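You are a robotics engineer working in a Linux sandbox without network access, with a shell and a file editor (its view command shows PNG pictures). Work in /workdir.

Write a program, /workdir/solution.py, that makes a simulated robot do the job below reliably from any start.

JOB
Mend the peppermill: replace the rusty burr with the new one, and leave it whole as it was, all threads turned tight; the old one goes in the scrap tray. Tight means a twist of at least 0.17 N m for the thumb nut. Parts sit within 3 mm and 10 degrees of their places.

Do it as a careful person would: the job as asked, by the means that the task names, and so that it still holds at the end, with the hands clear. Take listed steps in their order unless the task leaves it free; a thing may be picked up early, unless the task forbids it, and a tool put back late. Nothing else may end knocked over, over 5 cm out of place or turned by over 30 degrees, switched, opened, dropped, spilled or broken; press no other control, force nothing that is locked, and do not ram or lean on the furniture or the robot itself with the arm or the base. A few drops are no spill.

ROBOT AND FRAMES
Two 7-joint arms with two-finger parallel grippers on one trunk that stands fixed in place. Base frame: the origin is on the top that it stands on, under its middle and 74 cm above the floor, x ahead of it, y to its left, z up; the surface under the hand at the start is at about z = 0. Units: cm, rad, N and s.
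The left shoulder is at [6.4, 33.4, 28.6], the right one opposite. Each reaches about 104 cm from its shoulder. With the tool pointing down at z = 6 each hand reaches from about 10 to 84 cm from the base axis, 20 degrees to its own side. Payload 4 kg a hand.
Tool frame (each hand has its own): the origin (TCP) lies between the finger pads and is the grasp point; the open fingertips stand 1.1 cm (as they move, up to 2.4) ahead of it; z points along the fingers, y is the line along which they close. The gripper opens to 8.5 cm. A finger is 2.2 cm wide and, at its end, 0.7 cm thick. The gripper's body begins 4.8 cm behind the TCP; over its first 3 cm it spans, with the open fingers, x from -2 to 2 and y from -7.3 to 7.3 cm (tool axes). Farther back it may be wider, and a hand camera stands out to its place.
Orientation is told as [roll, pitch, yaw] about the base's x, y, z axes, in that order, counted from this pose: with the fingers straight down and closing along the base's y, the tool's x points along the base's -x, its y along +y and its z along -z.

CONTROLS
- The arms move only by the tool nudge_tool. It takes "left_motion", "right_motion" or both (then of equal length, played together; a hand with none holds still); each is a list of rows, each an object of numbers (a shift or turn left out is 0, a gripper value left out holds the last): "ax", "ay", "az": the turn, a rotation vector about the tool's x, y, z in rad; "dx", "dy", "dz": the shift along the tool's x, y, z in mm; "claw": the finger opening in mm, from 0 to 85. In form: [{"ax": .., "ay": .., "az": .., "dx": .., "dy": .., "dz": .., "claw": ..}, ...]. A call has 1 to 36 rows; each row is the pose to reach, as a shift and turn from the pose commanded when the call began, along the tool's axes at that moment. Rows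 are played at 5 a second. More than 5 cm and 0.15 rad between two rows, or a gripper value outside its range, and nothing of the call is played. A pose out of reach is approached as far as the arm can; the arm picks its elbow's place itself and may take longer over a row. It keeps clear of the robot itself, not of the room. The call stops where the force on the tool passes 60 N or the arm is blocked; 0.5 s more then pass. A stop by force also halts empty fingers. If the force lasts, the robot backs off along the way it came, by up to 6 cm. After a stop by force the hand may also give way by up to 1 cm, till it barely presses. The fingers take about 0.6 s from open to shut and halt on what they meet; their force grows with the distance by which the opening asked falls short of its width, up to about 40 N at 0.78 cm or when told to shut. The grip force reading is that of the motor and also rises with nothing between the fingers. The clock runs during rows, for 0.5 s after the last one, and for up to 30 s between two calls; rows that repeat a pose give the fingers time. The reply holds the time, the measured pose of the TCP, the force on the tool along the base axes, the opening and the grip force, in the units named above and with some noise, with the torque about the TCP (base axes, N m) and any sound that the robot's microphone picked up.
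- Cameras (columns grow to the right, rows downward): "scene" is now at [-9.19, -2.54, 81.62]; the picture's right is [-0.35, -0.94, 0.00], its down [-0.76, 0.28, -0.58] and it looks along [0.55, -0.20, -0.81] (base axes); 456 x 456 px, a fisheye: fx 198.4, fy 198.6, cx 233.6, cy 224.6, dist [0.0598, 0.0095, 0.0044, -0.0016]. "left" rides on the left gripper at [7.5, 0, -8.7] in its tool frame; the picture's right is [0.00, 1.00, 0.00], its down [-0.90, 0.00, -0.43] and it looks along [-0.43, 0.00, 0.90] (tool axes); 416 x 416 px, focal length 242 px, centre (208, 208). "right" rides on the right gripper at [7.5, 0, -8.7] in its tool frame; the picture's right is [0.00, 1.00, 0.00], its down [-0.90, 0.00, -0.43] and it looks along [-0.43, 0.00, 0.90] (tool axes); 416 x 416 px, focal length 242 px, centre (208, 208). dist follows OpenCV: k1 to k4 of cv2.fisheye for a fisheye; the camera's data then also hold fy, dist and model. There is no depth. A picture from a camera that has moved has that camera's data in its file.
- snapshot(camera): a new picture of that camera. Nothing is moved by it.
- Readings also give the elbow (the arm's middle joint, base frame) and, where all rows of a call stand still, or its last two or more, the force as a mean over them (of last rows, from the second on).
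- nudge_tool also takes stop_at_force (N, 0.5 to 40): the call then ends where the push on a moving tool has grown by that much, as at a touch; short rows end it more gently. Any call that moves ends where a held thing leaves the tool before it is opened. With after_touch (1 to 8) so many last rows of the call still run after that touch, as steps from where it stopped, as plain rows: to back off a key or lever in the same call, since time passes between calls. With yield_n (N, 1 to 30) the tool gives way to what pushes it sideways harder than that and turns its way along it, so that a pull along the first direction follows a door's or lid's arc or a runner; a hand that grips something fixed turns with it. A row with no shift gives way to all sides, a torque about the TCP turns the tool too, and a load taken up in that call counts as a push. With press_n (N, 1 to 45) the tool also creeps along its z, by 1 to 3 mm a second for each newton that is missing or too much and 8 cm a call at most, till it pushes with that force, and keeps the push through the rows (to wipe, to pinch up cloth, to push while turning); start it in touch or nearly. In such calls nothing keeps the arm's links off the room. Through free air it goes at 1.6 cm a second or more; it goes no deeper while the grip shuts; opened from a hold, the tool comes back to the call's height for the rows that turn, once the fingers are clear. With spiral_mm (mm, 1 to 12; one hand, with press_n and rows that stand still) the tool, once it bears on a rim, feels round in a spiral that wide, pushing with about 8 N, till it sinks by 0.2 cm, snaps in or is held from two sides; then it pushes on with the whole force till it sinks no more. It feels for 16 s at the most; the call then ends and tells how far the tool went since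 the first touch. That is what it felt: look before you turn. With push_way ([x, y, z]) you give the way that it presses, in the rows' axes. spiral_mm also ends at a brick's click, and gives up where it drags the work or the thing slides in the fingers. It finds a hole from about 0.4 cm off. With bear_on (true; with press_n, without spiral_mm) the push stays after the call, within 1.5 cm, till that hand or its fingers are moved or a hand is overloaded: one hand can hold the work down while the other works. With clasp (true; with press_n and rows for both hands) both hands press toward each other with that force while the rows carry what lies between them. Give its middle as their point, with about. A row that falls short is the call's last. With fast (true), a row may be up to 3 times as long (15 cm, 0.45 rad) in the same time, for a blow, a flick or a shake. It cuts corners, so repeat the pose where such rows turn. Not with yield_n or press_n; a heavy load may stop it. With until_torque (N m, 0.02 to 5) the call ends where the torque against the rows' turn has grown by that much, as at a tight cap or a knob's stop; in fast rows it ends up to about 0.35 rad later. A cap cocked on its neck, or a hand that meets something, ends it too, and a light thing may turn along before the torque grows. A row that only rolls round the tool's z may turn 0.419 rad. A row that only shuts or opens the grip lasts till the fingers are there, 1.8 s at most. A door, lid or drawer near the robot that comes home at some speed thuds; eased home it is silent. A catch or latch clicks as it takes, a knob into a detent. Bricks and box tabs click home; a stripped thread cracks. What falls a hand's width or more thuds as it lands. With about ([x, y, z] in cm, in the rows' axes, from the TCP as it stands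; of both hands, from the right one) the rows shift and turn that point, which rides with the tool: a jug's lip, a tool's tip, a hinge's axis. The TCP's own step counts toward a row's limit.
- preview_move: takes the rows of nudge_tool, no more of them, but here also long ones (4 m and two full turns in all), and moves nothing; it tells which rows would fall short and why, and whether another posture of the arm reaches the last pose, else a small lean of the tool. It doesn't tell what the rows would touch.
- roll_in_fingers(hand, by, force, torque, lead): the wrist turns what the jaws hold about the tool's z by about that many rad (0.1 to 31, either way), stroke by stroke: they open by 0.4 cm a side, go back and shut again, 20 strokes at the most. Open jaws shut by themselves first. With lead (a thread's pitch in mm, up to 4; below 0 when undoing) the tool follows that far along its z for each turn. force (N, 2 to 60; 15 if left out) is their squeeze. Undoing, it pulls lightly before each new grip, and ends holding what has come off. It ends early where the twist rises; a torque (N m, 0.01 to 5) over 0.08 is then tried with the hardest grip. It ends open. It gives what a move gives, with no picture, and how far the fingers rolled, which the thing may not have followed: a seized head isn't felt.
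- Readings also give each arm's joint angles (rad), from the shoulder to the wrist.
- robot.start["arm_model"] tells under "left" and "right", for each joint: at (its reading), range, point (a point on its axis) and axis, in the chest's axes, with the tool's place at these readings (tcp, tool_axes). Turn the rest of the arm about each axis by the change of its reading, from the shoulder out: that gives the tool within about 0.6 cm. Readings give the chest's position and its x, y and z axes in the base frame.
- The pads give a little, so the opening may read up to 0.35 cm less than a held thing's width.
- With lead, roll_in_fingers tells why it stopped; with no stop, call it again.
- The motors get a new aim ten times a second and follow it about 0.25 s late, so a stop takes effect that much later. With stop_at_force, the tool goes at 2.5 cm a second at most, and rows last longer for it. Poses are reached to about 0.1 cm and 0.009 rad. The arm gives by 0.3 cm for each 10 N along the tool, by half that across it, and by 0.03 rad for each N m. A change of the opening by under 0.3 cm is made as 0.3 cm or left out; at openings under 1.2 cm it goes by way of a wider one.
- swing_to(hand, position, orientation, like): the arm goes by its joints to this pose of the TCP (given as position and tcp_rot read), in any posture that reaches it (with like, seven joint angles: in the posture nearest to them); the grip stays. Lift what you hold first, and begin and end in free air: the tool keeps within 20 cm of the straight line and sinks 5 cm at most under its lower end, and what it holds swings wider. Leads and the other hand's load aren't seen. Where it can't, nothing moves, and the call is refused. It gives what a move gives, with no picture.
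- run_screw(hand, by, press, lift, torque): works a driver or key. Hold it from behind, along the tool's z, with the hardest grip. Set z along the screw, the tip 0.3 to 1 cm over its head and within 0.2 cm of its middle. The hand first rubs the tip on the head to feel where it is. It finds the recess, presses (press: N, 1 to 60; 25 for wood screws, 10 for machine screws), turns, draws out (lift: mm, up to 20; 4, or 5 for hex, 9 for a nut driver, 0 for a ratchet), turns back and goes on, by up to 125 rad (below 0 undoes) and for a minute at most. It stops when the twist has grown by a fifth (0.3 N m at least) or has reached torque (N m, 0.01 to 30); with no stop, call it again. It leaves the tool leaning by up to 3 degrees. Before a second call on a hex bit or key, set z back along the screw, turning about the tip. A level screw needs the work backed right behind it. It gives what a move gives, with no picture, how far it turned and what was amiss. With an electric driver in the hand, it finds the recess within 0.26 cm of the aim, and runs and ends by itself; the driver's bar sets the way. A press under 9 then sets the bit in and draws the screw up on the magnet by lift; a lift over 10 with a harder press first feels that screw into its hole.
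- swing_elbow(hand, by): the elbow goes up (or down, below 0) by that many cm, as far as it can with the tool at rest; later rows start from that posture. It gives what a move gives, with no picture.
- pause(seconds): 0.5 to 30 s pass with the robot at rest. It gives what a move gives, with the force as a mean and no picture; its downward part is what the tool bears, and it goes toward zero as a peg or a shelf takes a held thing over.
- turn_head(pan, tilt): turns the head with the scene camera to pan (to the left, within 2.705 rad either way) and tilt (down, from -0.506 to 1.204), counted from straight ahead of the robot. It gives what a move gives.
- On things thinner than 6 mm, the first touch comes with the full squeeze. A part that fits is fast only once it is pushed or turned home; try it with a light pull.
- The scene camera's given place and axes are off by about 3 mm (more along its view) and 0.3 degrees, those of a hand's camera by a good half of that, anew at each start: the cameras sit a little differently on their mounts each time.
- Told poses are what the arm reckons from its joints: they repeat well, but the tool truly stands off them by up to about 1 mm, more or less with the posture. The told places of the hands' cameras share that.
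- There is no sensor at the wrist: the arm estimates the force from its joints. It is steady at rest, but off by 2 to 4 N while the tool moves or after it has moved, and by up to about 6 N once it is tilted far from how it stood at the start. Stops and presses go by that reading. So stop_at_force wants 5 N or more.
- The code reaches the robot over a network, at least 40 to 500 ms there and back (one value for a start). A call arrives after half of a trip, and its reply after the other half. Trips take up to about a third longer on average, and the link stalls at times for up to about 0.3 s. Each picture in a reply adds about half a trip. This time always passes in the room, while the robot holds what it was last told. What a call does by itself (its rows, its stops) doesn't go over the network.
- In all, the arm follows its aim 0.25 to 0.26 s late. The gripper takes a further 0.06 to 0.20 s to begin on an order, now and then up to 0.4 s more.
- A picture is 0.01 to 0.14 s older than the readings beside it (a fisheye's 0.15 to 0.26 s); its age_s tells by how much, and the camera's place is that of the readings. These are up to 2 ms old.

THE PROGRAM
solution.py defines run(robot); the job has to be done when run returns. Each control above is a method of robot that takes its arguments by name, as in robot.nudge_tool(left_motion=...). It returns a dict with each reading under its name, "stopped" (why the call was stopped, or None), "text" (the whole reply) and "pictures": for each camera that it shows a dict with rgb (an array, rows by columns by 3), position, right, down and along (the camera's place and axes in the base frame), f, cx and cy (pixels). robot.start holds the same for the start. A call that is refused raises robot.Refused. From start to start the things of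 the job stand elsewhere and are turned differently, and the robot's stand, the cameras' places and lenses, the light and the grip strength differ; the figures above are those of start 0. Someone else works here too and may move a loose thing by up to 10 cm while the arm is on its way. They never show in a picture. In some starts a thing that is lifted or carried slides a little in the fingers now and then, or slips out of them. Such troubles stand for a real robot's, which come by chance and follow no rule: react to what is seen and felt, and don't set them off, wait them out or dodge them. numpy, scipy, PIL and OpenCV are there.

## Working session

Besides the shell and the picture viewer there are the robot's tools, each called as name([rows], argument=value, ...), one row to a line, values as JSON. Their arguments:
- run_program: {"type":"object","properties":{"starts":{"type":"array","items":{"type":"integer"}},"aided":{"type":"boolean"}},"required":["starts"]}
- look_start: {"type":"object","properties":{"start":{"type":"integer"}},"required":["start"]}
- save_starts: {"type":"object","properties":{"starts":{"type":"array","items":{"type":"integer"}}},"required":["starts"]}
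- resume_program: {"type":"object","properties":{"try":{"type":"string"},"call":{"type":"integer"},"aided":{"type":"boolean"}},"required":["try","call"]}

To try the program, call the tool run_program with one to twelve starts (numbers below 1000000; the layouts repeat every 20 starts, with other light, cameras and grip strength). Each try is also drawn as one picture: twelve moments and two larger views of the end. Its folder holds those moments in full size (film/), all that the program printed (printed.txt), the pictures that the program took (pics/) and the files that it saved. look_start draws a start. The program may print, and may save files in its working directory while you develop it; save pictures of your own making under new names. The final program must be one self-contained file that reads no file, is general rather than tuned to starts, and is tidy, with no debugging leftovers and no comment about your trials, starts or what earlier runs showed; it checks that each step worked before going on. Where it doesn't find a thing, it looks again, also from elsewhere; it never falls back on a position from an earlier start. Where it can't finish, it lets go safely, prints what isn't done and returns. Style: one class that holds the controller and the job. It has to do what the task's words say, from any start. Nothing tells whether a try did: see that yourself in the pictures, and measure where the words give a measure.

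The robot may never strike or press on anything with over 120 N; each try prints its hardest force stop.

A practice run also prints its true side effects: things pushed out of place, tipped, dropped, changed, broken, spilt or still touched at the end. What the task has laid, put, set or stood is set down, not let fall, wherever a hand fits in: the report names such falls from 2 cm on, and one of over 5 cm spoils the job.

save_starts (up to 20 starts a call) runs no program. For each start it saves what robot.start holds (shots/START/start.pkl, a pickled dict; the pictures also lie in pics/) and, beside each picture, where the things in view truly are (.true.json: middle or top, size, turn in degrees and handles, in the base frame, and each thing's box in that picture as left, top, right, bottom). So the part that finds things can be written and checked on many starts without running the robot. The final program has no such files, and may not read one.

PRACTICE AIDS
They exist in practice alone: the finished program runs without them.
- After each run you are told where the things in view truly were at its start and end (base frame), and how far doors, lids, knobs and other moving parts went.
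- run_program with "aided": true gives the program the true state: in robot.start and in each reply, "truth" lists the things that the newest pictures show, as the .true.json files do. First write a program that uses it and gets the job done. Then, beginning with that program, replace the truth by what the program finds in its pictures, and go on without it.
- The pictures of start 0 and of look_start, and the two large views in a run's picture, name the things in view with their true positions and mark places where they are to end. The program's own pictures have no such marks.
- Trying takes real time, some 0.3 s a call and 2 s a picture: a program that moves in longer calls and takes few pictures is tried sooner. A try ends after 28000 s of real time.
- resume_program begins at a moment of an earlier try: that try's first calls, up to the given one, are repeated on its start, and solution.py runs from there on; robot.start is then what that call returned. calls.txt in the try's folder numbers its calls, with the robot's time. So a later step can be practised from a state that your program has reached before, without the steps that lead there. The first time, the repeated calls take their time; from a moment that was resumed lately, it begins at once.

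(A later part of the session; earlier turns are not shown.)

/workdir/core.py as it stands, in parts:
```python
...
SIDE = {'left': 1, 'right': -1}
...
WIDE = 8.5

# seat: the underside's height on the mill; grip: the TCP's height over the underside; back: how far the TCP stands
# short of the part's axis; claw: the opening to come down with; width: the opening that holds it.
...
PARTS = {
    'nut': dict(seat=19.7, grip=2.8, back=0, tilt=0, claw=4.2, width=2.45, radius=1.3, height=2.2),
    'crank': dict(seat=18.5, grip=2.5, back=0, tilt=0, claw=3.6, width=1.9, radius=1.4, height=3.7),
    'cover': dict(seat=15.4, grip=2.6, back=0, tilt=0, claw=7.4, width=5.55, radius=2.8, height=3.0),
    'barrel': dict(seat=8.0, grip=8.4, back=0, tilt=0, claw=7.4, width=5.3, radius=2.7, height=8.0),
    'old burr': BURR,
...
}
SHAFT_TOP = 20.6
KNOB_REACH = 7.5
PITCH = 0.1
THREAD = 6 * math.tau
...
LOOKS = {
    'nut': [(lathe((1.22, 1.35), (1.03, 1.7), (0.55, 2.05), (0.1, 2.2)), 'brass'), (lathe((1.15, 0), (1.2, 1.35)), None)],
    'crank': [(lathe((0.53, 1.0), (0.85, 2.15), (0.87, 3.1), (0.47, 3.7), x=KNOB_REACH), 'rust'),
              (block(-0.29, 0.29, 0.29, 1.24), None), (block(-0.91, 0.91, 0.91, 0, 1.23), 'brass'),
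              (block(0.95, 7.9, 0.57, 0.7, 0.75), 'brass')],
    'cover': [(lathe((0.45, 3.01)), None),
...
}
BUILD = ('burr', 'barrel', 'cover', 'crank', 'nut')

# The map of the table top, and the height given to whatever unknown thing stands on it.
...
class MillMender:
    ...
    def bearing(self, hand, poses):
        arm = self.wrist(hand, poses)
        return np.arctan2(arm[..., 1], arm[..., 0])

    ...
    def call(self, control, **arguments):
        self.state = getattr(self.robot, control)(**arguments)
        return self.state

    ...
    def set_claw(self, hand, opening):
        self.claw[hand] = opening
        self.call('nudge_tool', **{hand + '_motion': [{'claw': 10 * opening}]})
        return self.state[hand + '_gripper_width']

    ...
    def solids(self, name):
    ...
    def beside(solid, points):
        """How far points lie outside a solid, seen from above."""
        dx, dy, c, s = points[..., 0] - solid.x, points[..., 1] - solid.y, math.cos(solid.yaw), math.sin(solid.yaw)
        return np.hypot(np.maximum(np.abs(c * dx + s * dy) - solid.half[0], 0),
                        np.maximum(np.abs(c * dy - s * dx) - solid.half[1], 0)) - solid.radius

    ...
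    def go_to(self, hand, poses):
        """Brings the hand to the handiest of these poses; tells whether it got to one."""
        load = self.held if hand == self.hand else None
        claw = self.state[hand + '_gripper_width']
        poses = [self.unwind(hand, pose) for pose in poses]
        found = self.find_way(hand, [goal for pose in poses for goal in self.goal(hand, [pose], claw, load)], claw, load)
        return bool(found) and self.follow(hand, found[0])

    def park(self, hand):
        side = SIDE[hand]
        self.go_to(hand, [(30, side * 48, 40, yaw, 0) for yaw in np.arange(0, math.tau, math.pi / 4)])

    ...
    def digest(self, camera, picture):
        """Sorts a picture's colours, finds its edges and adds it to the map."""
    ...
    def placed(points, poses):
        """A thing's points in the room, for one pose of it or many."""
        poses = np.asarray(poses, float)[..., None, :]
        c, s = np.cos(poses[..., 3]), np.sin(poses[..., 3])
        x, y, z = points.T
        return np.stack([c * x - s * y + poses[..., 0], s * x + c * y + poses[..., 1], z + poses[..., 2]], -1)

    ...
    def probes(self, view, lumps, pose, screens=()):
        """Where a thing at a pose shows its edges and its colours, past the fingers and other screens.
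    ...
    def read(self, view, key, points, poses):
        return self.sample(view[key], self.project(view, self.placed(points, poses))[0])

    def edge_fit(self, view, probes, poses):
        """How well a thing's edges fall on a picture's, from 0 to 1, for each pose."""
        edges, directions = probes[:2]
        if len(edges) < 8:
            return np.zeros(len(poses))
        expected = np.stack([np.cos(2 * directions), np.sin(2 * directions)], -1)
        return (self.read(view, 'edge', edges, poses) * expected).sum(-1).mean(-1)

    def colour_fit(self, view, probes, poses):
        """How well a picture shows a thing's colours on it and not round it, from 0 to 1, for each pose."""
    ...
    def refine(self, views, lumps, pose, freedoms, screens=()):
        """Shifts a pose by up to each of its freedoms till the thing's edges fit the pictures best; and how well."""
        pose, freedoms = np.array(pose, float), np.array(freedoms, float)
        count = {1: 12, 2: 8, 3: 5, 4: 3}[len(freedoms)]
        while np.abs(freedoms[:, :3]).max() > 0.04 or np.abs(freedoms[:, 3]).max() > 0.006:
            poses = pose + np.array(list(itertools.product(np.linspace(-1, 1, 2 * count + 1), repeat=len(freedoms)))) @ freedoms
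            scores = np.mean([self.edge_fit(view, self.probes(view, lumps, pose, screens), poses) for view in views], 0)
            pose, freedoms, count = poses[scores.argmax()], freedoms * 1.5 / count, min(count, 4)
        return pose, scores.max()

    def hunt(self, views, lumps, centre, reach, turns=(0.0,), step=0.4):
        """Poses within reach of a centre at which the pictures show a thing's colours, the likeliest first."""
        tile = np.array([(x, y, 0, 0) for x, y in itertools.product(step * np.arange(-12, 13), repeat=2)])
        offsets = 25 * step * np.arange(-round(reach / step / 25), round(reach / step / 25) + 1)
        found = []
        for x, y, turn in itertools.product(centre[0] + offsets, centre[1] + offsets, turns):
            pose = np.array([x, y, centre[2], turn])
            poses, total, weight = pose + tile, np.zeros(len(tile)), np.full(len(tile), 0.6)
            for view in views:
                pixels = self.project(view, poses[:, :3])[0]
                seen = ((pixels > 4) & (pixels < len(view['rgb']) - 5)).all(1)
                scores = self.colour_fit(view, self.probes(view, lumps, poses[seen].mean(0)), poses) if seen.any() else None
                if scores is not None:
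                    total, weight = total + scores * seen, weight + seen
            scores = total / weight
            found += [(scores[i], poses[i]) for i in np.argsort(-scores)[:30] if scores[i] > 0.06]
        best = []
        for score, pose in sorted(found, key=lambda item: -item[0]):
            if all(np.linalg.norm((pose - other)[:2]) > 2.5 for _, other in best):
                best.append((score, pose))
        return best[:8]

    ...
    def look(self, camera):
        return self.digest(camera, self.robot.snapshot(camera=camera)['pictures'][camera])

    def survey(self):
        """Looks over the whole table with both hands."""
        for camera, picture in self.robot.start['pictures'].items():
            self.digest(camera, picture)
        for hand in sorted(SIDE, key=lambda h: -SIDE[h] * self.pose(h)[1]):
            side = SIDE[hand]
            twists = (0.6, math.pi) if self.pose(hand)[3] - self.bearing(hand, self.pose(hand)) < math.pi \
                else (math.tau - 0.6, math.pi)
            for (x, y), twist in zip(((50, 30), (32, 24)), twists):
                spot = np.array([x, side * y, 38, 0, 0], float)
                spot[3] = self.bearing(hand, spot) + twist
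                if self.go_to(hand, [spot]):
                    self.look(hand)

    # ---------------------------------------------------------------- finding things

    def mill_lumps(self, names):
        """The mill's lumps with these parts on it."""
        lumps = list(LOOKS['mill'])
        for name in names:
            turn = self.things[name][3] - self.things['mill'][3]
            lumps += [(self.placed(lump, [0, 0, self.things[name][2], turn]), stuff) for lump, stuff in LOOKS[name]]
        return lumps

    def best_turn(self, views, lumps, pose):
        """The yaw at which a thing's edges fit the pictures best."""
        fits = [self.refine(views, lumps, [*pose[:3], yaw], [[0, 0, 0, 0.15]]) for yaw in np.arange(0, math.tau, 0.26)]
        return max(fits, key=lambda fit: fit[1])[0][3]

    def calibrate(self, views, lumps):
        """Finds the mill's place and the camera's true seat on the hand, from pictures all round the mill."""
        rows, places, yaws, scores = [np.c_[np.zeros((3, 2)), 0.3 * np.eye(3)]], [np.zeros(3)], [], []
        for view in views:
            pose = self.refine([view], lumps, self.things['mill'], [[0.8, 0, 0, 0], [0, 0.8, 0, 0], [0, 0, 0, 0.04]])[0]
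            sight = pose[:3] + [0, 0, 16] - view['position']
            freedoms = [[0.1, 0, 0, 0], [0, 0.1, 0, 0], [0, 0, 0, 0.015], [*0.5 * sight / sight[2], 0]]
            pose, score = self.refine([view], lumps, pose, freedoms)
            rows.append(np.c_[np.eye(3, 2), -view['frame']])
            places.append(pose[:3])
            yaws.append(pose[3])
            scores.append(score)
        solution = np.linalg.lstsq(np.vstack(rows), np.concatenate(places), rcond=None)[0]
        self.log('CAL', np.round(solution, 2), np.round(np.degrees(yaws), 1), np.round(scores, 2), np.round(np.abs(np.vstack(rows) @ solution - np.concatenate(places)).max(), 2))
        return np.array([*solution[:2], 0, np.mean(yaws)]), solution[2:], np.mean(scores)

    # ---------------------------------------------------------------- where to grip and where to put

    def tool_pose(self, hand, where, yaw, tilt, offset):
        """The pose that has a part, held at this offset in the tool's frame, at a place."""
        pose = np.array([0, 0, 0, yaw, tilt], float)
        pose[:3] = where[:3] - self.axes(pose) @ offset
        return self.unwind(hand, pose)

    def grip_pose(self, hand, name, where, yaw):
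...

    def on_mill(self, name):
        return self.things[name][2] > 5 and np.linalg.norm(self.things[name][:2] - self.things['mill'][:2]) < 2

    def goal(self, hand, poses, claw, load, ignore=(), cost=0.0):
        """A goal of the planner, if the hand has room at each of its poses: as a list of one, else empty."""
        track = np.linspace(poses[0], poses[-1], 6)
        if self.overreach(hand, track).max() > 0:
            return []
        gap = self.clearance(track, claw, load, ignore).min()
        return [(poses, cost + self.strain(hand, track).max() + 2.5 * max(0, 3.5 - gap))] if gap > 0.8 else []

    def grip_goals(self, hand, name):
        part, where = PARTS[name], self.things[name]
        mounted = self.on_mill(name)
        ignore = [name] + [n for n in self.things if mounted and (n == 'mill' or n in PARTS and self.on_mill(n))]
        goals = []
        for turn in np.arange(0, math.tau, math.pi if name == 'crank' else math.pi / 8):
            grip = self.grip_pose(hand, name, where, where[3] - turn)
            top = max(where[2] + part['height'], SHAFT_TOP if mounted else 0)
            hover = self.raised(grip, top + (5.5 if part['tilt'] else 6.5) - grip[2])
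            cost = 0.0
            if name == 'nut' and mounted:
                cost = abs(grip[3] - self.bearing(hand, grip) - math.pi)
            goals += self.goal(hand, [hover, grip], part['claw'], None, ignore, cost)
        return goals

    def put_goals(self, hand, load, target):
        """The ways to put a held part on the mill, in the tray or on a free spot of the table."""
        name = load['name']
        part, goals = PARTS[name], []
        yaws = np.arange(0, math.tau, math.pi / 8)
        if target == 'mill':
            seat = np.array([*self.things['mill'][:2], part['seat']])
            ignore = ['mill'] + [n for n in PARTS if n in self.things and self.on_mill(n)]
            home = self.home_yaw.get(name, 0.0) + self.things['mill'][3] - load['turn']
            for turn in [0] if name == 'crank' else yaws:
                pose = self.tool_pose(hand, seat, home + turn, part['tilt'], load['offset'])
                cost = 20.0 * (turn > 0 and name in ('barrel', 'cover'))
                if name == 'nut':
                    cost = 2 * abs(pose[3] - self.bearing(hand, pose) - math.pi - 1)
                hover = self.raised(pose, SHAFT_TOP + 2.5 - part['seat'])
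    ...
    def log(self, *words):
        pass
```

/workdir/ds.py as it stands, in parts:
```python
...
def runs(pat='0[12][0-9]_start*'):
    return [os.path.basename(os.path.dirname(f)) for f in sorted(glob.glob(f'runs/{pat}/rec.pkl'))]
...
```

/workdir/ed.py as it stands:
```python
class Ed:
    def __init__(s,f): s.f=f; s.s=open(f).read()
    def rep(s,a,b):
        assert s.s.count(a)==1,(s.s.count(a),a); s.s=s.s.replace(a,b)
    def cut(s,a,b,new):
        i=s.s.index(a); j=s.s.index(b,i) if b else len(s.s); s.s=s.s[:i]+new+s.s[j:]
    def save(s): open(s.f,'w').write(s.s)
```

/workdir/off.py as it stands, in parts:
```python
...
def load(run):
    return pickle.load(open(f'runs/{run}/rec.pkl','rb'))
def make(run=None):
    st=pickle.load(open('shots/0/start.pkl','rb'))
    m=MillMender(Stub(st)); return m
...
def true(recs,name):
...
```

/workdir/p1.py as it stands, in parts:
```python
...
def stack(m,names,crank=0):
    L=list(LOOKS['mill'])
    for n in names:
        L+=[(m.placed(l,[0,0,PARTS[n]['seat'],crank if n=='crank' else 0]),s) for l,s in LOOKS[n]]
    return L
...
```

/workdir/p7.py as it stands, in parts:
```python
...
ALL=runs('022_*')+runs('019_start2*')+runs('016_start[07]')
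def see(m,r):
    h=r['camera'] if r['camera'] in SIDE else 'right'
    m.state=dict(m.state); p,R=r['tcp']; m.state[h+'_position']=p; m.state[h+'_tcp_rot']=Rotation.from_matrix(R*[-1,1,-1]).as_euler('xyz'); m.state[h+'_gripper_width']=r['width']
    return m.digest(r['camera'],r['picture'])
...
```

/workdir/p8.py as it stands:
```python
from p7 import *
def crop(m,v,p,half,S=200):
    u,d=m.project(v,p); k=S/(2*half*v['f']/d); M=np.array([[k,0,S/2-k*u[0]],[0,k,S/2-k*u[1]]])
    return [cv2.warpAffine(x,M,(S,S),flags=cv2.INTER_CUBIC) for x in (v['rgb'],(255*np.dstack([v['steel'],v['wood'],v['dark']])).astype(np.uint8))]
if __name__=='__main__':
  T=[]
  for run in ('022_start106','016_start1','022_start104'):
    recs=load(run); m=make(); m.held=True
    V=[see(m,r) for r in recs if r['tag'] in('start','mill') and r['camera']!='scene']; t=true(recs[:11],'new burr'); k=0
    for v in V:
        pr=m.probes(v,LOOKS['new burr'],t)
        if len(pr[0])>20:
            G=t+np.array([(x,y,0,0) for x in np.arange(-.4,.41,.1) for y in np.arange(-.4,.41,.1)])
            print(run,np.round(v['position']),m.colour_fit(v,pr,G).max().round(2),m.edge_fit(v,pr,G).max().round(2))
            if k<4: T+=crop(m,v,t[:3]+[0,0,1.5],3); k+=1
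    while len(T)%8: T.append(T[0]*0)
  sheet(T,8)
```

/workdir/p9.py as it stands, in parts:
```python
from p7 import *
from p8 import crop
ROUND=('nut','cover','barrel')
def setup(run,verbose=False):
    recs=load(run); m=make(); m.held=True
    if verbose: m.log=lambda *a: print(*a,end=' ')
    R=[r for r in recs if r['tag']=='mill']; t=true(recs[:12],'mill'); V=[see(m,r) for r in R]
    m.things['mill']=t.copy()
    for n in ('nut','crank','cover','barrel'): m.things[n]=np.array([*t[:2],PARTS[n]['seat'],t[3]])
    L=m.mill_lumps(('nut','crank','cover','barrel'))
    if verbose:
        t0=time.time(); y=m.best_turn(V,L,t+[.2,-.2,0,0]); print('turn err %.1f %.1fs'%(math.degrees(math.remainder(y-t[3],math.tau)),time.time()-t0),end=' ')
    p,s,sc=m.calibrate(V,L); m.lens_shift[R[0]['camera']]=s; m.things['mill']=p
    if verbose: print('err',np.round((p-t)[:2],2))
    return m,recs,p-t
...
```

```bash
cd /workdir && cat > p10.py <<'E'
from p9 import *
from collections import defaultdict
S=defaultdict(list); rng=np.random.default_rng(0)
XY=lambda r:[[r,0,0,0],[0,r,0,0]]
def state(m,recs,i):
    on=[]
    for n in PARTS:
        t=true(recs[:i+1],n)
        if t is None: t=np.array([*m.things['mill'][:2],8.7,0]) if n=='old burr' else None
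        if t is None: continue
        m.things[n]=t
        h=recs[i]['held']
        if m.on_mill(n) and not (h and h['name']==n) and t[2]<PARTS[n]['seat']+0.8: on.append(n)
    if 'barrel' in on: on=[n for n in on if 'burr' not in n]
    return on
if __name__=='__main__':
  for run in ALL[:-1]:
    m,recs,off=setup(run); off[2:]=0
    for i,r in enumerate(recs):
        w=r['tag'].split(); 
        if w[0] not in('spot','over','gripped','released'): continue
        n=' '.join(w[2:] if w[0]=='over' else w[1:]); t=tr(r,n); v=see(m,r); R=r['tcp'][1]; fw=np.array([-R[0,0],-R[1,0],0]); fw/=np.linalg.norm(fw); lat=np.array([-fw[1],fw[0],0])
        tm=true(recs[:i+1],'mill'); m.things['mill']=tm; on=state(m,recs,i)
        if t is None: continue
        def rec(key,q,t,s): e=(q-t-off)[:3]; S[key].append([e@fw,e@lat,e[2],math.degrees(q[3]-t[3]),s])
        jit=np.array([*rng.uniform(-.2,.2,2),0,0])
        if w[0]=='spot' and t[2]<5:
            t[2]=0.4 if n=='old burr' else 0
            q,s=m.refine([v],LOOKS[n],t+jit,XY(0.7)+([[0,0,0,0.1]] if n=='crank' else [])); rec('table '+n,q,t,s)
        if w[0] in('spot','released') and t[2]>5 or w[0]=='over' and w[1]=='mill' or w[0]=='gripped' and t[2]>5:
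            sc=[m.placed(l,t) for l,_ in LOOKS[n]] if r['held'] else []
            q,s=m.refine([v],m.mill_lumps(on),tm+jit,XY(0.7)+[[0,0,0,0.04]],sc); rec('mill '+w[0]+' '+n,q,tm,s)
        if w[0]=='over':
            if n=='crank': t[2]=r['tcp'][0][2]-2.5+0*t[2]
            g=t+off+[0,0,rng.uniform(-.3,.3),0]
            q,s=m.refine([v],LOOKS[n],g,[[0,0,0.7,0]]); rec('hand1 '+n,q,t,s)
            sight=g[:3]+[0,0,PARTS[n]['height']/2]-v['position']; sight/=np.linalg.norm(sight)
            q,s=m.refine([v],LOOKS[n],q,[[*0.6*sight,0],[*0.08*fw,0],[*0.15*lat,0]]); rec('hand3 '+n,q,t,s)
  for k in sorted(S):
    a=np.array(S[k]); print('%-24s %2d mean %s sd %s max %s score %.2f..%.2f'%(k,len(a),np.round(a[:,:4].mean(0),2),np.round(a[:,:4].std(0),2),np.round(np.abs(a[:,:3]).max(0),2),a[:,4].min(),a[:,4].max()))
E
python p10.py
```

```text
hand1 barrel             21 mean [-0.    0.   -0.02  0.  ] sd [0.   0.   0.06 0.  ] max [0.   0.   0.15] score 0.41..0.62
hand1 cover              21 mean [ 0.   -0.   -0.06  0.  ] sd [0.   0.   0.05 0.  ] max [0.   0.   0.13] score 0.44..0.62
hand1 crank              22 mean [-0.   0.  -0.1  0. ] sd [0.   0.   0.21 0.  ] max [0.   0.   0.74] score 0.23..0.46
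hand1 new burr           10 mean [0.   0.   0.02 0.  ] sd [0.   0.   0.04 0.  ] max [0.   0.   0.09] score 0.42..0.60
hand1 nut                22 mean [-0.   -0.    0.01  0.  ] sd [0.   0.   0.08 0.  ] max [0.   0.   0.22] score 0.29..0.58
hand1 old burr           11 mean [ 0.    0.   -0.03  0.  ] sd [0.   0.   0.05 0.  ] max [0.   0.   0.12] score 0.51..0.65
hand3 barrel             21 mean [-0.02  0.   -0.    0.  ] sd [0.07 0.05 0.06 0.  ] max [0.15 0.11 0.13] score 0.49..0.65
hand3 cover              21 mean [-0.21 -0.01  0.14  0.  ] sd [0.06 0.06 0.04 0.  ] max [0.3  0.14 0.2 ] score 0.55..0.69
hand3 crank              22 mean [ 0.24 -0.01 -0.42  0.  ] sd [0.26 0.05 0.39 0.  ] max [0.54 0.12 1.38] score 0.37..0.51
hand3 new burr           10 mean [ 0.14  0.   -0.03  0.  ] sd [0.09 0.05 0.04 0.  ] max [0.3  0.1  0.09] score 0.49..0.63
hand3 nut                22 mean [ 0.15  0.01 -0.2   0.  ] sd [0.06 0.06 0.06 0.  ] max [0.28 0.16 0.32] score 0.41..0.62
hand3 old burr           11 mean [ 0.19  0.02 -0.1   0.  ] sd [0.08 0.05 0.04 0.  ] max [0.29 0.1  0.17] score 0.58..0.67
mill gripped crank       12 mean [ 0.02 -0.    0.    0.07] sd [0.05 0.03 0.   0.28] max [0.11 0.05 0.  ] score 0.57..0.65
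mill gripped old burr    11 mean [0.03 0.02 0.   0.16] sd [0.04 0.05 0.   0.31] max [0.09 0.1  0.  ] score 0.50..0.58
mill over barrel         10 mean [ 0.02 -0.01  0.    0.19] sd [0.05 0.05 0.   0.33] max [0.1  0.09 0.  ] score 0.56..0.64
mill over cover          10 mean [-0.    0.    0.    0.14] sd [0.04 0.04 0.   0.27] max [0.09 0.08 0.  ] score 0.57..0.66
mill over crank          10 mean [ 0.   -0.    0.   -0.21] sd [0.05 0.03 0.   0.46] max [0.14 0.06 0.  ] score 0.55..0.63
mill over new burr       10 mean [ 0.08  0.01  0.   -0.09] sd [0.06 0.04 0.   0.37] max [0.16 0.1  0.  ] score 0.59..0.65
mill over nut            10 mean [ 0.02 -0.    0.    0.31] sd [0.04 0.04 0.   1.27] max [0.08 0.06 0.  ] score 0.50..0.57
mill released new burr    9 mean [0.03 0.02 0.   0.35] sd [0.05 0.06 0.   0.29] max [0.13 0.15 0.  ] score 0.41..0.51
mill spot barrel         23 mean [0.01 0.01 0.   0.06] sd [0.05 0.04 0.   0.57] max [0.12 0.11 0.  ] score 0.60..0.69
mill spot cover          22 mean [0.01 0.01 0.   0.25] sd [0.05 0.03 0.   0.46] max [0.15 0.07 0.  ] score 0.53..0.62
mill spot crank          22 mean [0.01 0.01 0.   0.06] sd [0.06 0.03 0.   0.35] max [0.16 0.09 0.  ] score 0.51..0.58
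mill spot new burr       10 mean [0.07 0.   0.   0.1 ] sd [0.06 0.04 0.   0.44] max [0.17 0.07 0.  ] score 0.54..0.64
mill spot nut            22 mean [-0.01  0.    0.    0.16] sd [0.03 0.03 0.   0.3 ] max [0.06 0.07 0.  ] score 0.49..0.61
mill spot old burr       11 mean [ 0.07  0.01  0.   -0.19] sd [0.04 0.04 0.   0.32] max [0.14 0.06 0.  ] score 0.52..0.61
table barrel             21 mean [0.01 0.01 0.   0.  ] sd [0.05 0.05 0.   0.  ] max [0.16 0.12 0.  ] score 0.62..0.69
table cover              21 mean [-0.   -0.02  0.    0.  ] sd [0.06 0.04 0.   0.  ] max [0.12 0.1  0.  ] score 0.64..0.72
table crank              24 mean [0.03 0.01 0.   0.04] sd [0.04 0.04 0.   0.34] max [0.13 0.12 0.  ] score 0.50..0.64
table new burr           13 mean [-0.01  0.02  0.    0.  ] sd [0.05 0.05 0.   0.  ] max [0.1  0.16 0.  ] score 0.44..0.63
table nut                26 mean [-0.   -0.01  0.    0.  ] sd [0.06 0.14 0.   0.  ] max [0.22 0.67 0.  ] score 0.09..0.67
table old burr           11 mean [-0.01  0.01  0.    0.  ] sd [0.09 0.04 0.   0.  ] max [0.25 0.09 0.  ] score 0.61..0.68
```

```bash
cd /workdir && grep -n "TRANSFER cover table" -A22 runs/022_start118/log.txt | sed 's/ q \[.*\] e \[[^]]*\]//' | cut -c1-230; for r in 102 103 104 106 110 117; do grep "TRANSFER cover table" -A12 runs/022_start$r/log.txt | grep -m1 " w 5\.[0-9]" | sed 's/ q \[.*\] e \[[^]]*\]//'; done
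```

```text
77: 172.5 TRANSFER cover table
78- 172.5    refused [-4.4 12.   6.2  4.7  0. ] right hand would fall short: row 6, 7 (row 6: the arm would meet the robot's body; short by 3.6 cm and 0.192 rad; another posture of the arm reaches the last pose)
79- 172.5    refused [-4.4 12.   6.2  4.7  0. ] right hand would fall short: row 7, 8 (row 7: the arm would meet the robot's body; short by 1.3 cm and 0.14 rad; another posture of the arm reaches the last pose)
80- 172.5    refused [-4.4 12.   6.2  4.7  0. ] right hand would fall short: row 7, 8 (row 7: the arm would meet the robot's body; short by 1.3 cm and 0.122 rad; another posture of the arm reaches the last pose)
81- 172.5    refused [-4.4 12.   6.2  3.1  0. ] right hand would fall short: row 6, 7 (row 6: the arm would meet the robot's body; short by 5.4 cm and 0.087 rad; another posture of the arm reaches the last pose)
82- 172.5    refused [-4.4 12.   6.2  3.1  0. ] right hand would fall short: row 6, 7 (row 6: the arm would meet the robot's body; short by 4.8 cm and 0.192 rad; another posture of the arm reaches the last pose)
83- 172.5    refused [-4.4 12.   6.2  3.1  0. ] right hand would fall short: row 6, 7 (row 6: the arm would meet the robot's body; short by 6.2 cm and 0.209 rad; another posture of the arm reaches the last pose)
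84- 176.2   . nudge r  [13.81, 12.68, 27.07] [0.0, 0.002, 2.354] F [-0.7, 0.0, 0.8] w 8.51  
85- 177.2   . nudge r  [14.02, 4.89, 27.06] [-0.002, -0.004, 2.355] F [-0.3, 1.2, 0.5] w 8.51  
86- 177.2 SPOT cover [14.    5.   15.4  -1.57] was [14.    5.   15.4  -1.57] tilt 0 mill [14.    5.    0.   -1.57]
87- 178.8   . nudge r  [13.98, 4.96, 21.54] [0.0, 0.002, 2.354] F [0.5, -0.1, 0.6] w 7.44  
88- 181.2   . nudge r {'stop_at_force': 9} [13.98, 5.01, 17.65] [0.0, 0.002, 2.356] F [0.5, 0.4, 0.6] w 7.44  
89- 182.9   . nudge r  [13.98, 5.01, 17.69] [-0.002, 0.0, 2.356] F [0.0, 0.6, 0.3] w 5.41  
90- 185.1 SHIFTED mill barrel [14.0, 5.0, 12.0] -> [14.0, 4.9, 19.7] -90.0 -90.0 tilt 0
91- 185.1   . nudge r  [13.99, 4.93, 25.38] [-0.002, 0.0, 2.356] F [0.2, 0.7, -2.6] w 5.41  [in hand [0.01, 0.02, -0.01] tilt 0]
92- 185.1    refused [-4.4 12.   6.3  4.7  0. ] right hand would fall short: row 2, 3 (row 2: the arm would meet the robot's body; short by 3.5 cm and 0.175 rad; another posture of the arm reaches the last pose)
93- 185.1    refused [-4.4 12.   6.3  4.7  0. ] right hand would fall short: row 3, 4 (row 3: the arm would meet the robot's body; short by 1.3 cm and 0.14 rad; another posture of the arm reaches the last pose)
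94- 185.1    refused [-4.4 12.   6.3  4.7  0. ] right hand would fall short: row 3, 4 (row 3: the arm would meet the robot's body; short by 1.3 cm and 0.122 rad; another posture of the arm reaches the last pose)
95- 185.1    refused [-4.4 12.   6.3  3.1  0. ] right hand would fall short: row 2, 3 (row 2: the arm would meet the robot's body; short by 5.2 cm and 0.087 rad; another posture of the arm reaches the last pose)
96- 185.1    refused [-4.4 12.   6.3  3.1  0. ] right hand would fall short: row 2, 3 (row 2: the arm would meet the robot's body; short by 4.8 cm and 0.192 rad; another posture of the arm reaches the last pose)
97- 185.1    refused [-4.4 12.   6.3  3.1  0. ] right hand would fall short: row 2, 3 (row 2: the arm would meet the robot's body; short by 4.9 cm and 0.087 rad; another posture of the arm reaches the last pose)
98- 187.2 SHIFTED mill barrel [14.0, 4.9, 19.7] -> [14.0, 5.0, 27.3] -90.0 -90.0 tilt 0
99- 187.2   . nudge r  [14.01, 4.99, 32.99] [-0.002, 0.0, 2.354] F [0.6, 0.5, -3.3] w 5.41  [in hand [-0.04, 0.0, -0.1] tilt 0]
 182.2   . nudge l  [55.02, 36.01, 17.65] [0.003, -0.003, -1.965] F [1.8, -0.3, 1.4] w 5.57  
 193.4   . nudge l  [55.14, 35.98, 17.63] [-0.002, 0.003, -1.969] F [0.7, 0.6, 0.8] w 5.56  
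 189.9   . nudge r  [50.04, -20.94, 17.62] [0.0, 0.003, -3.138] F [1.1, 0.7, 1.9] w 5.59  
 192.8   . nudge r  [55.14, -16.0, 17.62] [0.002, -0.002, -2.751] F [0.0, 0.6, 1.8] w 5.51  
 173.5   . nudge l  [55.0, 35.93, 17.62] [-0.002, 0.004, -2.75] F [0.2, -1.4, 1.1] w 5.52  
 183.6   . nudge r  [13.96, 4.98, 17.65] [0.0, 0.002, 0.394] F [0.1, -0.4, -0.7] w 5.52  
```

```bash
cd /workdir && cat > p11.py <<'E'
from p10 import *
ABOVE={'crank':'nut','cover':'crank','barrel':'cover','old burr':'barrel','new burr':'barrel'}
for run in ALL[:-1]:
    m,recs,off=setup(run); off[2:]=0
    for i,r in enumerate(recs):
        w=r['tag'].split(); 
        if w[0] not in('spot','released','touch') and r['tag'] not in('over mill new burr',): continue
        n=' '.join(w[2:] if w[0]=='over' else w[1:]) or 'nut'; t=tr(r,n)
        if t is None or t[2]<5: continue
        v=see(m,r); tm=true(recs[:i+1],'mill'); m.things['mill']=tm; on=state(m,recs,i)
        sc=[m.placed(l,t) for l,_ in LOOKS[n]] if r['held'] else []
        q,s=m.refine([v],m.mill_lumps(on),tm,XY(0.7)+[[0,0,0,0.04]],sc)
        def test(k,key,z):
            g=np.array([*q[:2],PARTS[k]['seat'],q[3]])
            p,s=m.refine([v],LOOKS[k],g+[0,0,0.4,0],[[0,0,0.9,0]]+([[0,0,0,0.3]] if k=='crank' else []),sc)
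            pr=m.probes(v,LOOKS[k],p,sc); c=m.colour_fit(v,pr,p[None]); sh=[m.read(v,st,pts,p[None]).mean() for st,pts in pr[2].items() if len(pts)]
            S[key].append([p[2]-z,s,np.prod(sh)**(1/len(sh)) if sh else -1,math.degrees(math.remainder(p[3]-t[3],math.tau)) if k=='crank' else 0])
        if w[0]=='over':
            test('new burr','NEG new burr',8.7); test('old burr','NEG old burr',8.7); continue
        if w[0]=='touch': sc=[]
        test(n,w[0]+' '+n,t[2] if n!='crank' else 18.5)
        if n in ABOVE and w[0]=='spot': test(ABOVE[n],'NEG '+ABOVE[n],PARTS[ABOVE[n]]['seat'])
        if 'burr' in n: o='old burr' if n=='new burr' else 'new burr'; test(o,'SWAP '+o,8.7)
for k in sorted(S):
    a=np.array(S[k]); print('%-20s %2d dz %.2f..%.2f edge %.2f..%.2f colour %.2f..%.2f yaw %.1f..%.1f'%(k,len(a),*np.stack([a.min(0),a.max(0)],1).ravel()))
E
python p11.py
```

```text
NEG barrel           21 dz -0.37..1.30 edge 0.02..0.17 colour 0.26..0.35 yaw 0.0..0.0
NEG cover            23 dz -0.65..0.10 edge 0.27..0.46 colour 0.31..0.73 yaw 0.0..0.0
NEG crank            22 dz -0.32..1.20 edge 0.06..0.18 colour 0.00..0.33 yaw -21.6..22.7
NEG new burr         10 dz -0.65..0.62 edge 0.03..0.13 colour 0.00..0.00 yaw 0.0..0.0
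NEG nut              22 dz -0.65..-0.48 edge 0.10..0.22 colour 0.84..0.99 yaw 0.0..0.0
NEG old burr         10 dz -0.65..0.62 edge 0.03..0.13 colour 0.00..0.00 yaw 0.0..0.0
SWAP new burr        11 dz -0.09..0.03 edge 0.40..0.55 colour 0.00..0.00 yaw 0.0..0.0
SWAP old burr        19 dz -0.11..0.07 edge 0.36..0.60 colour 0.00..0.11 yaw 0.0..0.0
released new burr     9 dz -0.06..-0.00 edge 0.36..0.47 colour 0.27..1.00 yaw 0.0..0.0
spot barrel          23 dz -0.07..0.13 edge 0.59..0.71 colour 0.89..0.99 yaw 0.0..0.0
spot cover           22 dz -0.47..0.13 edge 0.48..0.62 colour 0.94..0.98 yaw 0.0..0.0
spot crank           22 dz -0.30..0.43 edge 0.42..0.50 colour 0.09..0.75 yaw -0.6..0.8
spot new burr        10 dz -0.11..0.07 edge 0.44..0.60 colour 0.48..0.82 yaw 0.0..0.0
spot nut             22 dz -0.26..0.01 edge 0.34..0.58 colour 0.91..1.00 yaw 0.0..0.0
spot old burr        11 dz -0.09..0.03 edge 0.40..0.55 colour 0.80..1.00 yaw 0.0..0.0
touch nut             9 dz -0.10..0.01 edge 0.36..0.47 colour 0.78..0.95 yaw 0.0..0.0
```

```bash
cd /workdir && cat runs/*/calls.txt 2>/dev/null | head -5; cat runs/*/log.txt | grep -o "([a-z]* hand): [a-zA-Z ,']*" | sed 's/([a-z]* hand)//' | sort | uniq -c | sort -rn | head; grep -h "roll_ " runs/022_start1{02,17}/log.txt | sed 's/ q \[.*\] e \[[^]]*\]//' | cut -c1-330; grep -h "SPOT nut" runs/022_start102/log.txt; for r in runs/022_start10[2346] runs/022_start11[07] runs/019_start2*; do python - <<E
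import pickle
r=pickle.load(open('$r/rec.pkl','rb'))[-1]
print([(t['name'][:10],t['yaw']) for t in r['truth'] if t['name'] in ('mill crank','pepper mill base')])
E
done
```

```text
1 6.9 s swing_to
2 7.1 s snapshot
3 11.5 s swing_to
4 11.8 s snapshot
5 13.7 s swing_to
    142 : TOUCH 
      4 : the held thing left the tool 
      2 : the force on the tool passed its limit at 
      2 : it sank and bears again, or is held from two sides the left tool went since the first touch
      1 : the torque grew by the amount asked 
      1 : it sank and bears again, or is held from two sides the right tool went since the first touch
 480.0   . roll_ l {'by': 10.0, 'force': 20.0, 'lead': 1.0, 'torque': 0.33} [55.0, 36.04, 22.57] [0.002, 0.005, 2.077] F [1.5, 1.5, 0.5] w 3.78 the twist at the wrist rose to the torque asked for fingers rolled: 2.862 strokes: 3 [in hand [0.08, -0.0, 0.02] tilt 0]
 491.7   . roll_ l {'by': 1.0, 'force': 20.0, 'lead': 1.0, 'torque': 0.33} [55.02, 36.0, 22.58] [0.0, 0.005, 2.065] F [0.8, 1.4, 1.1] w 3.68 the twist at the wrist rose to the torque asked for fingers rolled: 0.017 strokes: 2 [in hand [0.03, 0.0, 0.03] tilt 0]
 491.6   . roll_ r {'by': 10.0, 'force': 20.0, 'lead': 1.0, 'torque': 0.33} [14.02, 4.97, 22.59] [-0.002, 0.0, 2.725] F [-0.5, -1.0, -0.7] w 3.76 the twist at the wrist rose to the torque asked for fingers rolled: 3.456 strokes: 3 [in hand [-0.07, -0.04, 0.06] tilt 0]
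 503.2   . roll_ r {'by': 1.0, 'force': 20.0, 'lead': 1.0, 'torque': 0.33} [13.98, 4.99, 22.59] [-0.002, 0.0, 2.648] F [0.4, -0.9, -1.2] w 3.56 the twist at the wrist rose to the torque asked for fingers rolled: 0.017 strokes: 2 [in hand [-0.03, -0.04, 0.06] tilt 0]
  38.4 SPOT nut [55.   36.   19.7  -3.14] was [55.   36.   19.7  -3.14] tilt 0 mill [55.   36.    0.   -3.14]
 150.2 SPOT nut [65.2  46.7   0.    2.97] was [ 6.521e+01  4.666e+01 -1.000e-02 -4.030e+00] tilt 0 mill [55.   36.    0.   -3.14]
 360.6 SPOT nut [65.2  46.7   0.    2.97] was [65.2  46.7   0.    2.97] tilt 0 mill [55.   36.    0.   -3.14]
 495.4 SPOT nut [55.   36.   19.7  -2.93] was [54.99 36.03 19.73  1.67] tilt 0 mill [55.   36.    0.   -3.14]
[('mill crank', 179.0), ('pepper mil', -180.0)]
[('mill crank', 179.0), ('pepper mil', 180.0)]
[('mill crank', -1.0), ('pepper mil', 0.0)]
[('mill crank', -1.0), ('pepper mil', 0.0)]
[('mill crank', 179.0), ('pepper mil', 179.0)]
[('mill crank', -92.0), ('pepper mil', -90.0)]
[('mill crank', 177.0), ('pepper mil', -180.0)]
[('mill crank', -8.0), ('pepper mil', 0.0)]
[('mill crank', 178.0), ('pepper mil', 180.0)]
```

```bash
cd /workdir && python - <<'E'
from ed import Ed
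e=Ed('core.py')
e.cut("    def mill_lumps(self","    # ---------------------------------------------------------------- where to grip",'''    def on_mill(self, name):
        return self.things[name][2] > 5 and np.linalg.norm(self.things[name][:2] - self.things['mill'][:2]) < 2

    def in_tray(self, place):
        return 'tray' in self.things and self.beside(self.solids('tray')[0], np.asarray(place)) < -1

    def mounted(self, but=None):
        return [name for name in PARTS if name in self.things and self.on_mill(name)
                and name not in (but, self.held and self.held['name'])]

    def mill_lumps(self, names):
        """The mill's lumps with these parts on it."""
        lumps = list(LOOKS['mill'])
        for name in names:
            turn = self.things[name][3] - self.things['mill'][3]
            lumps += [(self.placed(lump, [0, 0, self.things[name][2], turn]), stuff) for lump, stuff in LOOKS[name]]
        return lumps

    def note(self, name, pose):
        """Notes where a thing is; the parts on the mill go with it."""
        for part in self.mounted() if name == 'mill' else ():
            self.things[part] = self.things[part] + pose - self.things['mill']
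        self.things[name] = np.array(pose, float)

    def locate(self, name, views, reach, screens=()):
        """Finds a standing thing in pictures: where it was, or else within reach of there. Tells whether it did."""
        lumps = self.mill_lumps(self.mounted()) if name == 'mill' else LOOKS[name]
        last, large = self.things[name] * [1, 1, 0, 1], name not in PARTS
        near = [[0.8, 0, 0, 0], [0, 0.8, 0, 0]] + [[0, 0, 0, 0.06 if large else 0.25]] * (large or name == 'crank')

        def guesses():
            yield last, [near]
            turns = np.arange(0, math.tau, 0.35) if name == 'crank' else [last[3]]
            for pose in self.hunt(views, lumps, last, reach, turns, 0.8 if large else 0.4):
                yield pose, [np.diag([3, 3, 0, 0.8])[[0, 1, 3]], near] if large else [near]

        for pose, rounds in guesses():
            pose[2] = TRAY_FLOOR if not large and self.in_tray(pose) else 0
            seeing = [view for view in views if len(self.probes(view, lumps, pose, screens)[0]) > 20]
            for freedoms in rounds if seeing else ():
                pose, score = self.refine(seeing, lumps, pose, freedoms, screens)
            if seeing and score > 0.33 and not self.taken(name, pose):
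                self.note(name, pose)
                return True
        return False

    def taken(self, name, pose):
        """Whether another thing is known to stand at this place."""
        return name in PARTS and any(self.beside(solid, pose) < 0.5 for other in self.things if other not in (name, 'tray')
                                     for solid in self.solids(other) if solid.bottom < 1)

    def locate_mounted(self, name, view):
        """Finds how a part sits on the mill; tells whether it is there at all."""
        mill, below = self.things['mill'], self.mounted(but=name)
        turn = self.things[name][3] if name == 'crank' else mill[3]
        freedoms = [[0, 0, 0.9, 0]] + [[0, 0, 0, 0.3]] * (name == 'crank')
        pose, score = self.refine([view], LOOKS[name], [*mill[:2], PARTS[name]['seat'] + 0.4, turn], freedoms)
        if pose[2] < PARTS[name]['seat'] + PARTS[name]['slack']:
            pose[2] = PARTS[name]['seat']
        self.things[name] = pose

        def evidence(names):
            probes = self.probes(view, self.mill_lumps(names), mill)
            return (self.edge_fit(view, probes, mill[None])[0] - 0.25) * len(probes[0])

        self.log('  mounted?', name, np.round([pose[2], score, evidence(below + [name]), evidence(below)], 2))
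        return score > 0.26 and evidence(below + [name]) > evidence(below)

    def spot(self, name):
        """Looks for a part from where the hand is; tells whether it was found."""
        view = self.look(self.hand)
        if self.on_mill(name):
            return self.locate('mill', [view], 12) and self.locate_mounted(name, view)
        return self.locate(name, [view], 12)

    def circle(self, place):
        """Pictures of a place from above, from one side after the other."""
        over = np.array([*place[:2], VIEW_HEIGHT, 0, 0])
        yaws = self.bearing(self.hand, over) + np.arange(math.pi / 4, math.tau, math.pi / 2)
        for yaw in yaws if self.yaw[self.hand] < yaws.mean() else yaws[::-1]:
            if self.go_to(self.hand, [over + [0, 0, 0, yaw, 0]]):
                yield self.look(self.hand)

    def look_about(self, name, views=()):
        """Looks from more and more places round the last known one till a standing thing is found."""
        last, views = self.things[name].copy(), list(views)
        places = [last[:2]] + [self.things['mill'][:2] + offset for offset in ((0, 0), (0, 22), (0, -22), (22, 0), (-22, 0))]
        for place in places:
            for view in itertools.islice(self.circle(place), 4 if place is places[0] else 2):
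                views.append(view)
                if self.locate(name, [view], 35):
                    return
        raise RuntimeError(f'the {name} is not to be found standing anywhere')

    def search(self, name):
        """Finds a part again that has moved or fallen."""
        self.set_claw(self.hand, WIDE)
        self.call('pause', seconds=1.0)
        mill = self.things['mill']
        if np.linalg.norm((self.things[name] - mill)[:2]) < 4:
            for view in itertools.islice(self.circle(mill), 2):
                self.things[name] = np.array([*mill[:2], 0, mill[3]])
                if self.locate('mill', [view], 12) and self.locate_mounted(name, view):
                    return
        self.things[name][2] = 0
        self.look_about(name)

    def calibrate(self, views):
        """Finds the mill's place and the camera's true seat on the hand, from pictures all round the mill."""
        lumps = self.mill_lumps(self.mounted())
        rows, places, yaws = [np.c_[np.zeros((3, 2)), 0.3 * np.eye(3)]], [np.zeros(3)], []
        for view in views:
            pose = self.refine([view], lumps, self.things['mill'], [[0.8, 0, 0, 0], [0, 0.8, 0, 0], [0, 0, 0, 0.04]])[0]
            sight = pose[:3] + [0, 0, 16] - view['position']
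            freedoms = [[0.1, 0, 0, 0], [0, 0.1, 0, 0], [0, 0, 0, 0.015], [*0.5 * sight / sight[2], 0]]
            pose, score = self.refine([view], lumps, pose, freedoms)
            if score > 0.33:
                rows.append(np.c_[np.eye(3, 2), -view['frame']])
                places.append(pose[:3])
                yaws.append(pose[3])
        if len(yaws) < 2:
            raise RuntimeError('the mill cannot be seen well from two sides')
        solution = np.linalg.lstsq(np.vstack(rows), np.concatenate(places), rcond=None)[0]
        self.log('CAL', np.round(solution, 2), np.round(np.degrees(yaws), 1), np.round(np.abs(np.vstack(rows) @ solution - np.concatenate(places)).max(), 2))
        self.note('mill', np.array([*solution[:2], 0, np.mean(yaws)]))
        self.lens_shift[self.hand] = solution[2:]

    def find_things(self):
        """Finds the mill, the tray and the new burr, and gives the job to the hand on the mill's side."""
        views = self.survey(SURVEY)
        self.things['mill'] = np.array([*TABLE_MIDDLE, 0, 0])
        for name in ('old burr', 'barrel', 'cover', 'nut'):
            self.things[name] = self.things['mill'] + [0, 0, PARTS[name]['seat'], 0]
        if not self.locate('mill', views, 60) and not self.locate('mill', self.survey(SECOND_SURVEY), 60):
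            raise RuntimeError('the mill is not to be found')
        self.hand, other = sorted(SIDE, key=lambda hand: SIDE[hand] * (10 - self.things['mill'][1]))
        self.park(other)
        close = list(self.circle(self.things['mill']))
        if not self.locate('mill', close, 12):
            raise RuntimeError('the mill is not to be found')
        # The mill's yaw is counted along its crank.
        mill, seat = self.things['mill'], PARTS['crank']['seat']
        quarters = [self.refine(close, LOOKS['crank'], mill + [0, 0, seat, turn], [[0, 0, 0, 0.25]])[1]
                    for turn in np.arange(4) * math.pi / 2]
        self.note('mill', mill + [0, 0, 0, np.argmax(quarters) * math.pi / 2])
        self.things['crank'] = self.things['mill'] + [0, 0, seat, 0]
        self.calibrate(close)
        for name in ('tray', 'new burr'):
            self.things[name] = self.things['mill'].copy()
            if not self.locate(name, views + close, 55):
                self.look_about(name)

''')
e.rep("""    def on_mill(self, name):
        return self.things[name][2] > 5 and np.linalg.norm(self.things[name][:2] - self.things['mill'][:2]) < 2

    def goal(""","    def goal(")
e.cut("    def best_turn","    def calibrate","") if 'def best_turn' in e.s else None
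e.rep("""            if all(np.linalg.norm((pose - other)[:2]) > 2.5 for _, other in best):
                best.append((score, pose))""","""            if all(np.linalg.norm((pose - other)[:2]) > 2.5 for other in best):
                best.append(pose)""")
e.rep("for score, pose in sorted(found","for _, pose in sorted(found")
e.cut("    def survey(self):","    # ---------------------------------------------------------------- finding things",'''    def survey(self, spots):
        """Looks over the table with both hands, each from these spots on its own side."""
        views = []
        for hand in sorted(SIDE, key=lambda h: -SIDE[h] * self.pose(h)[1]):
            unwound = self.pose(hand)[3] - self.bearing(hand, self.pose(hand)) < math.pi
            for x, y, twist in spots:
                spot = np.array([x, SIDE[hand] * y, 38, 0, 0], float)
                spot[3] = self.bearing(hand, spot) + (twist if unwound else math.tau - twist)
                if self.go_to(hand, [spot]):
                    views.append(self.look(hand))
        return views

''')
e.rep("""        views = self.survey(SURVEY)
""","""        views = [self.digest(hand, self.robot.start['pictures'][hand]) for hand in SIDE] + self.survey(SURVEY)
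""")
e.rep("BUILD = ('burr', 'barrel', 'cover', 'crank', 'nut')\n","""
# Where the hands look from: (x, y to their own side, the wrist's twist).
SURVEY = ((50, 30, 0.6), (32, 24, math.pi))
SECOND_SURVEY = ((62, 16, 2.0), (62, 16, 4.3), (36, 44, 4.3), (36, 44, 2.0))
TABLE_MIDDLE = (45.0, 0.0)
VIEW_HEIGHT = 31.5
""")
e.rep("KNOB_REACH = 7.5\n","TRAY_FLOOR = 0.4\nKNOB_REACH = 7.5\n")
e.cut("# seat: the underside's","SHAFT_TOP",'''# seat: the underside's height on the mill; slack: how much higher it may seem in a picture; grip: the TCP's height over
# the underside; back: how far the TCP stands short of the part's axis; claw: the opening to come down with; width: the
# opening that holds it.
BURR = dict(seat=8.7, slack=0.35, grip=2.65, back=0.55, tilt=0.55, claw=4.1, width=3.25, radius=1.7, height=2.7)
PARTS = {
    'nut': dict(seat=19.7, slack=0.3, grip=2.8, back=0, tilt=0, claw=4.2, width=2.45, radius=1.3, height=2.2),
    'crank': dict(seat=18.5, slack=0.7, grip=2.5, back=0, tilt=0, claw=3.6, width=1.9, radius=1.4, height=3.7),
    'cover': dict(seat=15.4, slack=0.45, grip=2.45, back=0, tilt=0, claw=7.4, width=5.55, radius=2.8, height=3.0),
    'barrel': dict(seat=8.0, slack=0.35, grip=8.4, back=0, tilt=0, claw=7.4, width=5.3, radius=2.7, height=8.0),
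    'old burr': BURR,
    'new burr': BURR,
}
''')
e.rep("count = {1: 12, 2: 8, 3: 5, 4: 3}","count = {1: 12, 2: 8, 3: 6, 4: 3}")
e.save()
E
cat > p12.py <<'E'
from p9 import *
import core
# whole find_things on recorded views
for run in ALL+runs('016_start1*')+runs('016_start[59]'):
    recs=load(run); m=make(); m.held=None; m.chart=lambda *a:None
    S=[r for r in recs if r['tag']=='start' and r['camera']!='scene']; C=[r for r in recs if r['tag']=='mill']
    if not C: continue
    V=[see(m,r) for r in S]; W=[see(m,r) for r in C]
    m.digest=lambda h,p:V[0 if h=='left' else 1]; m.survey=lambda s:V[2:]; m.circle=lambda p:iter(W); m.park=lambda h:None
    t0=time.time(); m.find_things(); n=len(S)+len(C)+1
    print(run,m.hand==C[0]['camera'],*[np.round([*(m.things[k]-true(recs[:n],k))[:2],math.degrees(math.remainder((m.things[k]-true(recs[:n],k))[3],w))],1) for k,w in(('mill',math.tau),('tray',math.pi/2),('new burr',1e-9))],'%.1fs'%(time.time()-t0))
E
python p12.py
```

```text
022_start102 True [-0.1  0.1  0.2] [-0.2  0.2  0.5] [-0.2  0.1 -0. ] 7.4s
022_start103 True [-0.2 -0.2 -0.1] [-0.4 -0.2  0.1] [-0.2 -0.3  0. ] 7.4s
022_start104 True [0.2 0.1 0.2] [1.1 0.2 0.4] [0.5 0.1 0. ] 7.1s
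022_start106 True [-0.2 -0.  -0.1] [ 0.4  0.1 -0.1] [-0.1  0.1 -0. ] 7.0s
022_start110 True [-0.1  0.  -0. ] [-0.2  0.1 -0.2] [-0.   0.1 -0. ] 7.1s
022_start111 True [ 0.1 -0.  -0.1] [-0.  -0.1 -0.6] [ 0.2 -0.  -0. ] 7.2s
022_start117 True [-0.1 -0.   0. ] [-0.2 -0.2  0.5] [-0.  0.  0.] 7.0s
022_start118 True [ 0.  -0.2 -0.3] [ 0.  -0.2 -0.6] [ 0.1 -0.1 -0. ] 6.7s
019_start21 True [-0.  -0.1  0. ] [-0.2  0.1  0.5] [-0.  0. -0.] 7.2s
019_start25 True [-0.1  0.   0.1] [ 0.2  0.3 -1.2] [-0.1  0.  -0. ] 7.3s
019_start29 True [-0.   0.1  0. ] [-0.2  0.1 -0.3] [-0.   0.1 -0. ] 7.3s
016_start0 True [-0.1 -0.  -0.3] [-33.2  -4.9 -18.2] [-0.1 -0.1  0. ] 6.4sTraceback (most recent call last):
  File "/workdir/p12.py", line 10, in <module>
    t0=time.time(); m.find_things(); n=len(S)+len(C)+1
                    ~~~~~~~~~~~~~^^
  File "/workdir/core.py", line 723, in find_things
    raise RuntimeError('the mill is not to be found')
RuntimeError: the mill is not to be found
```

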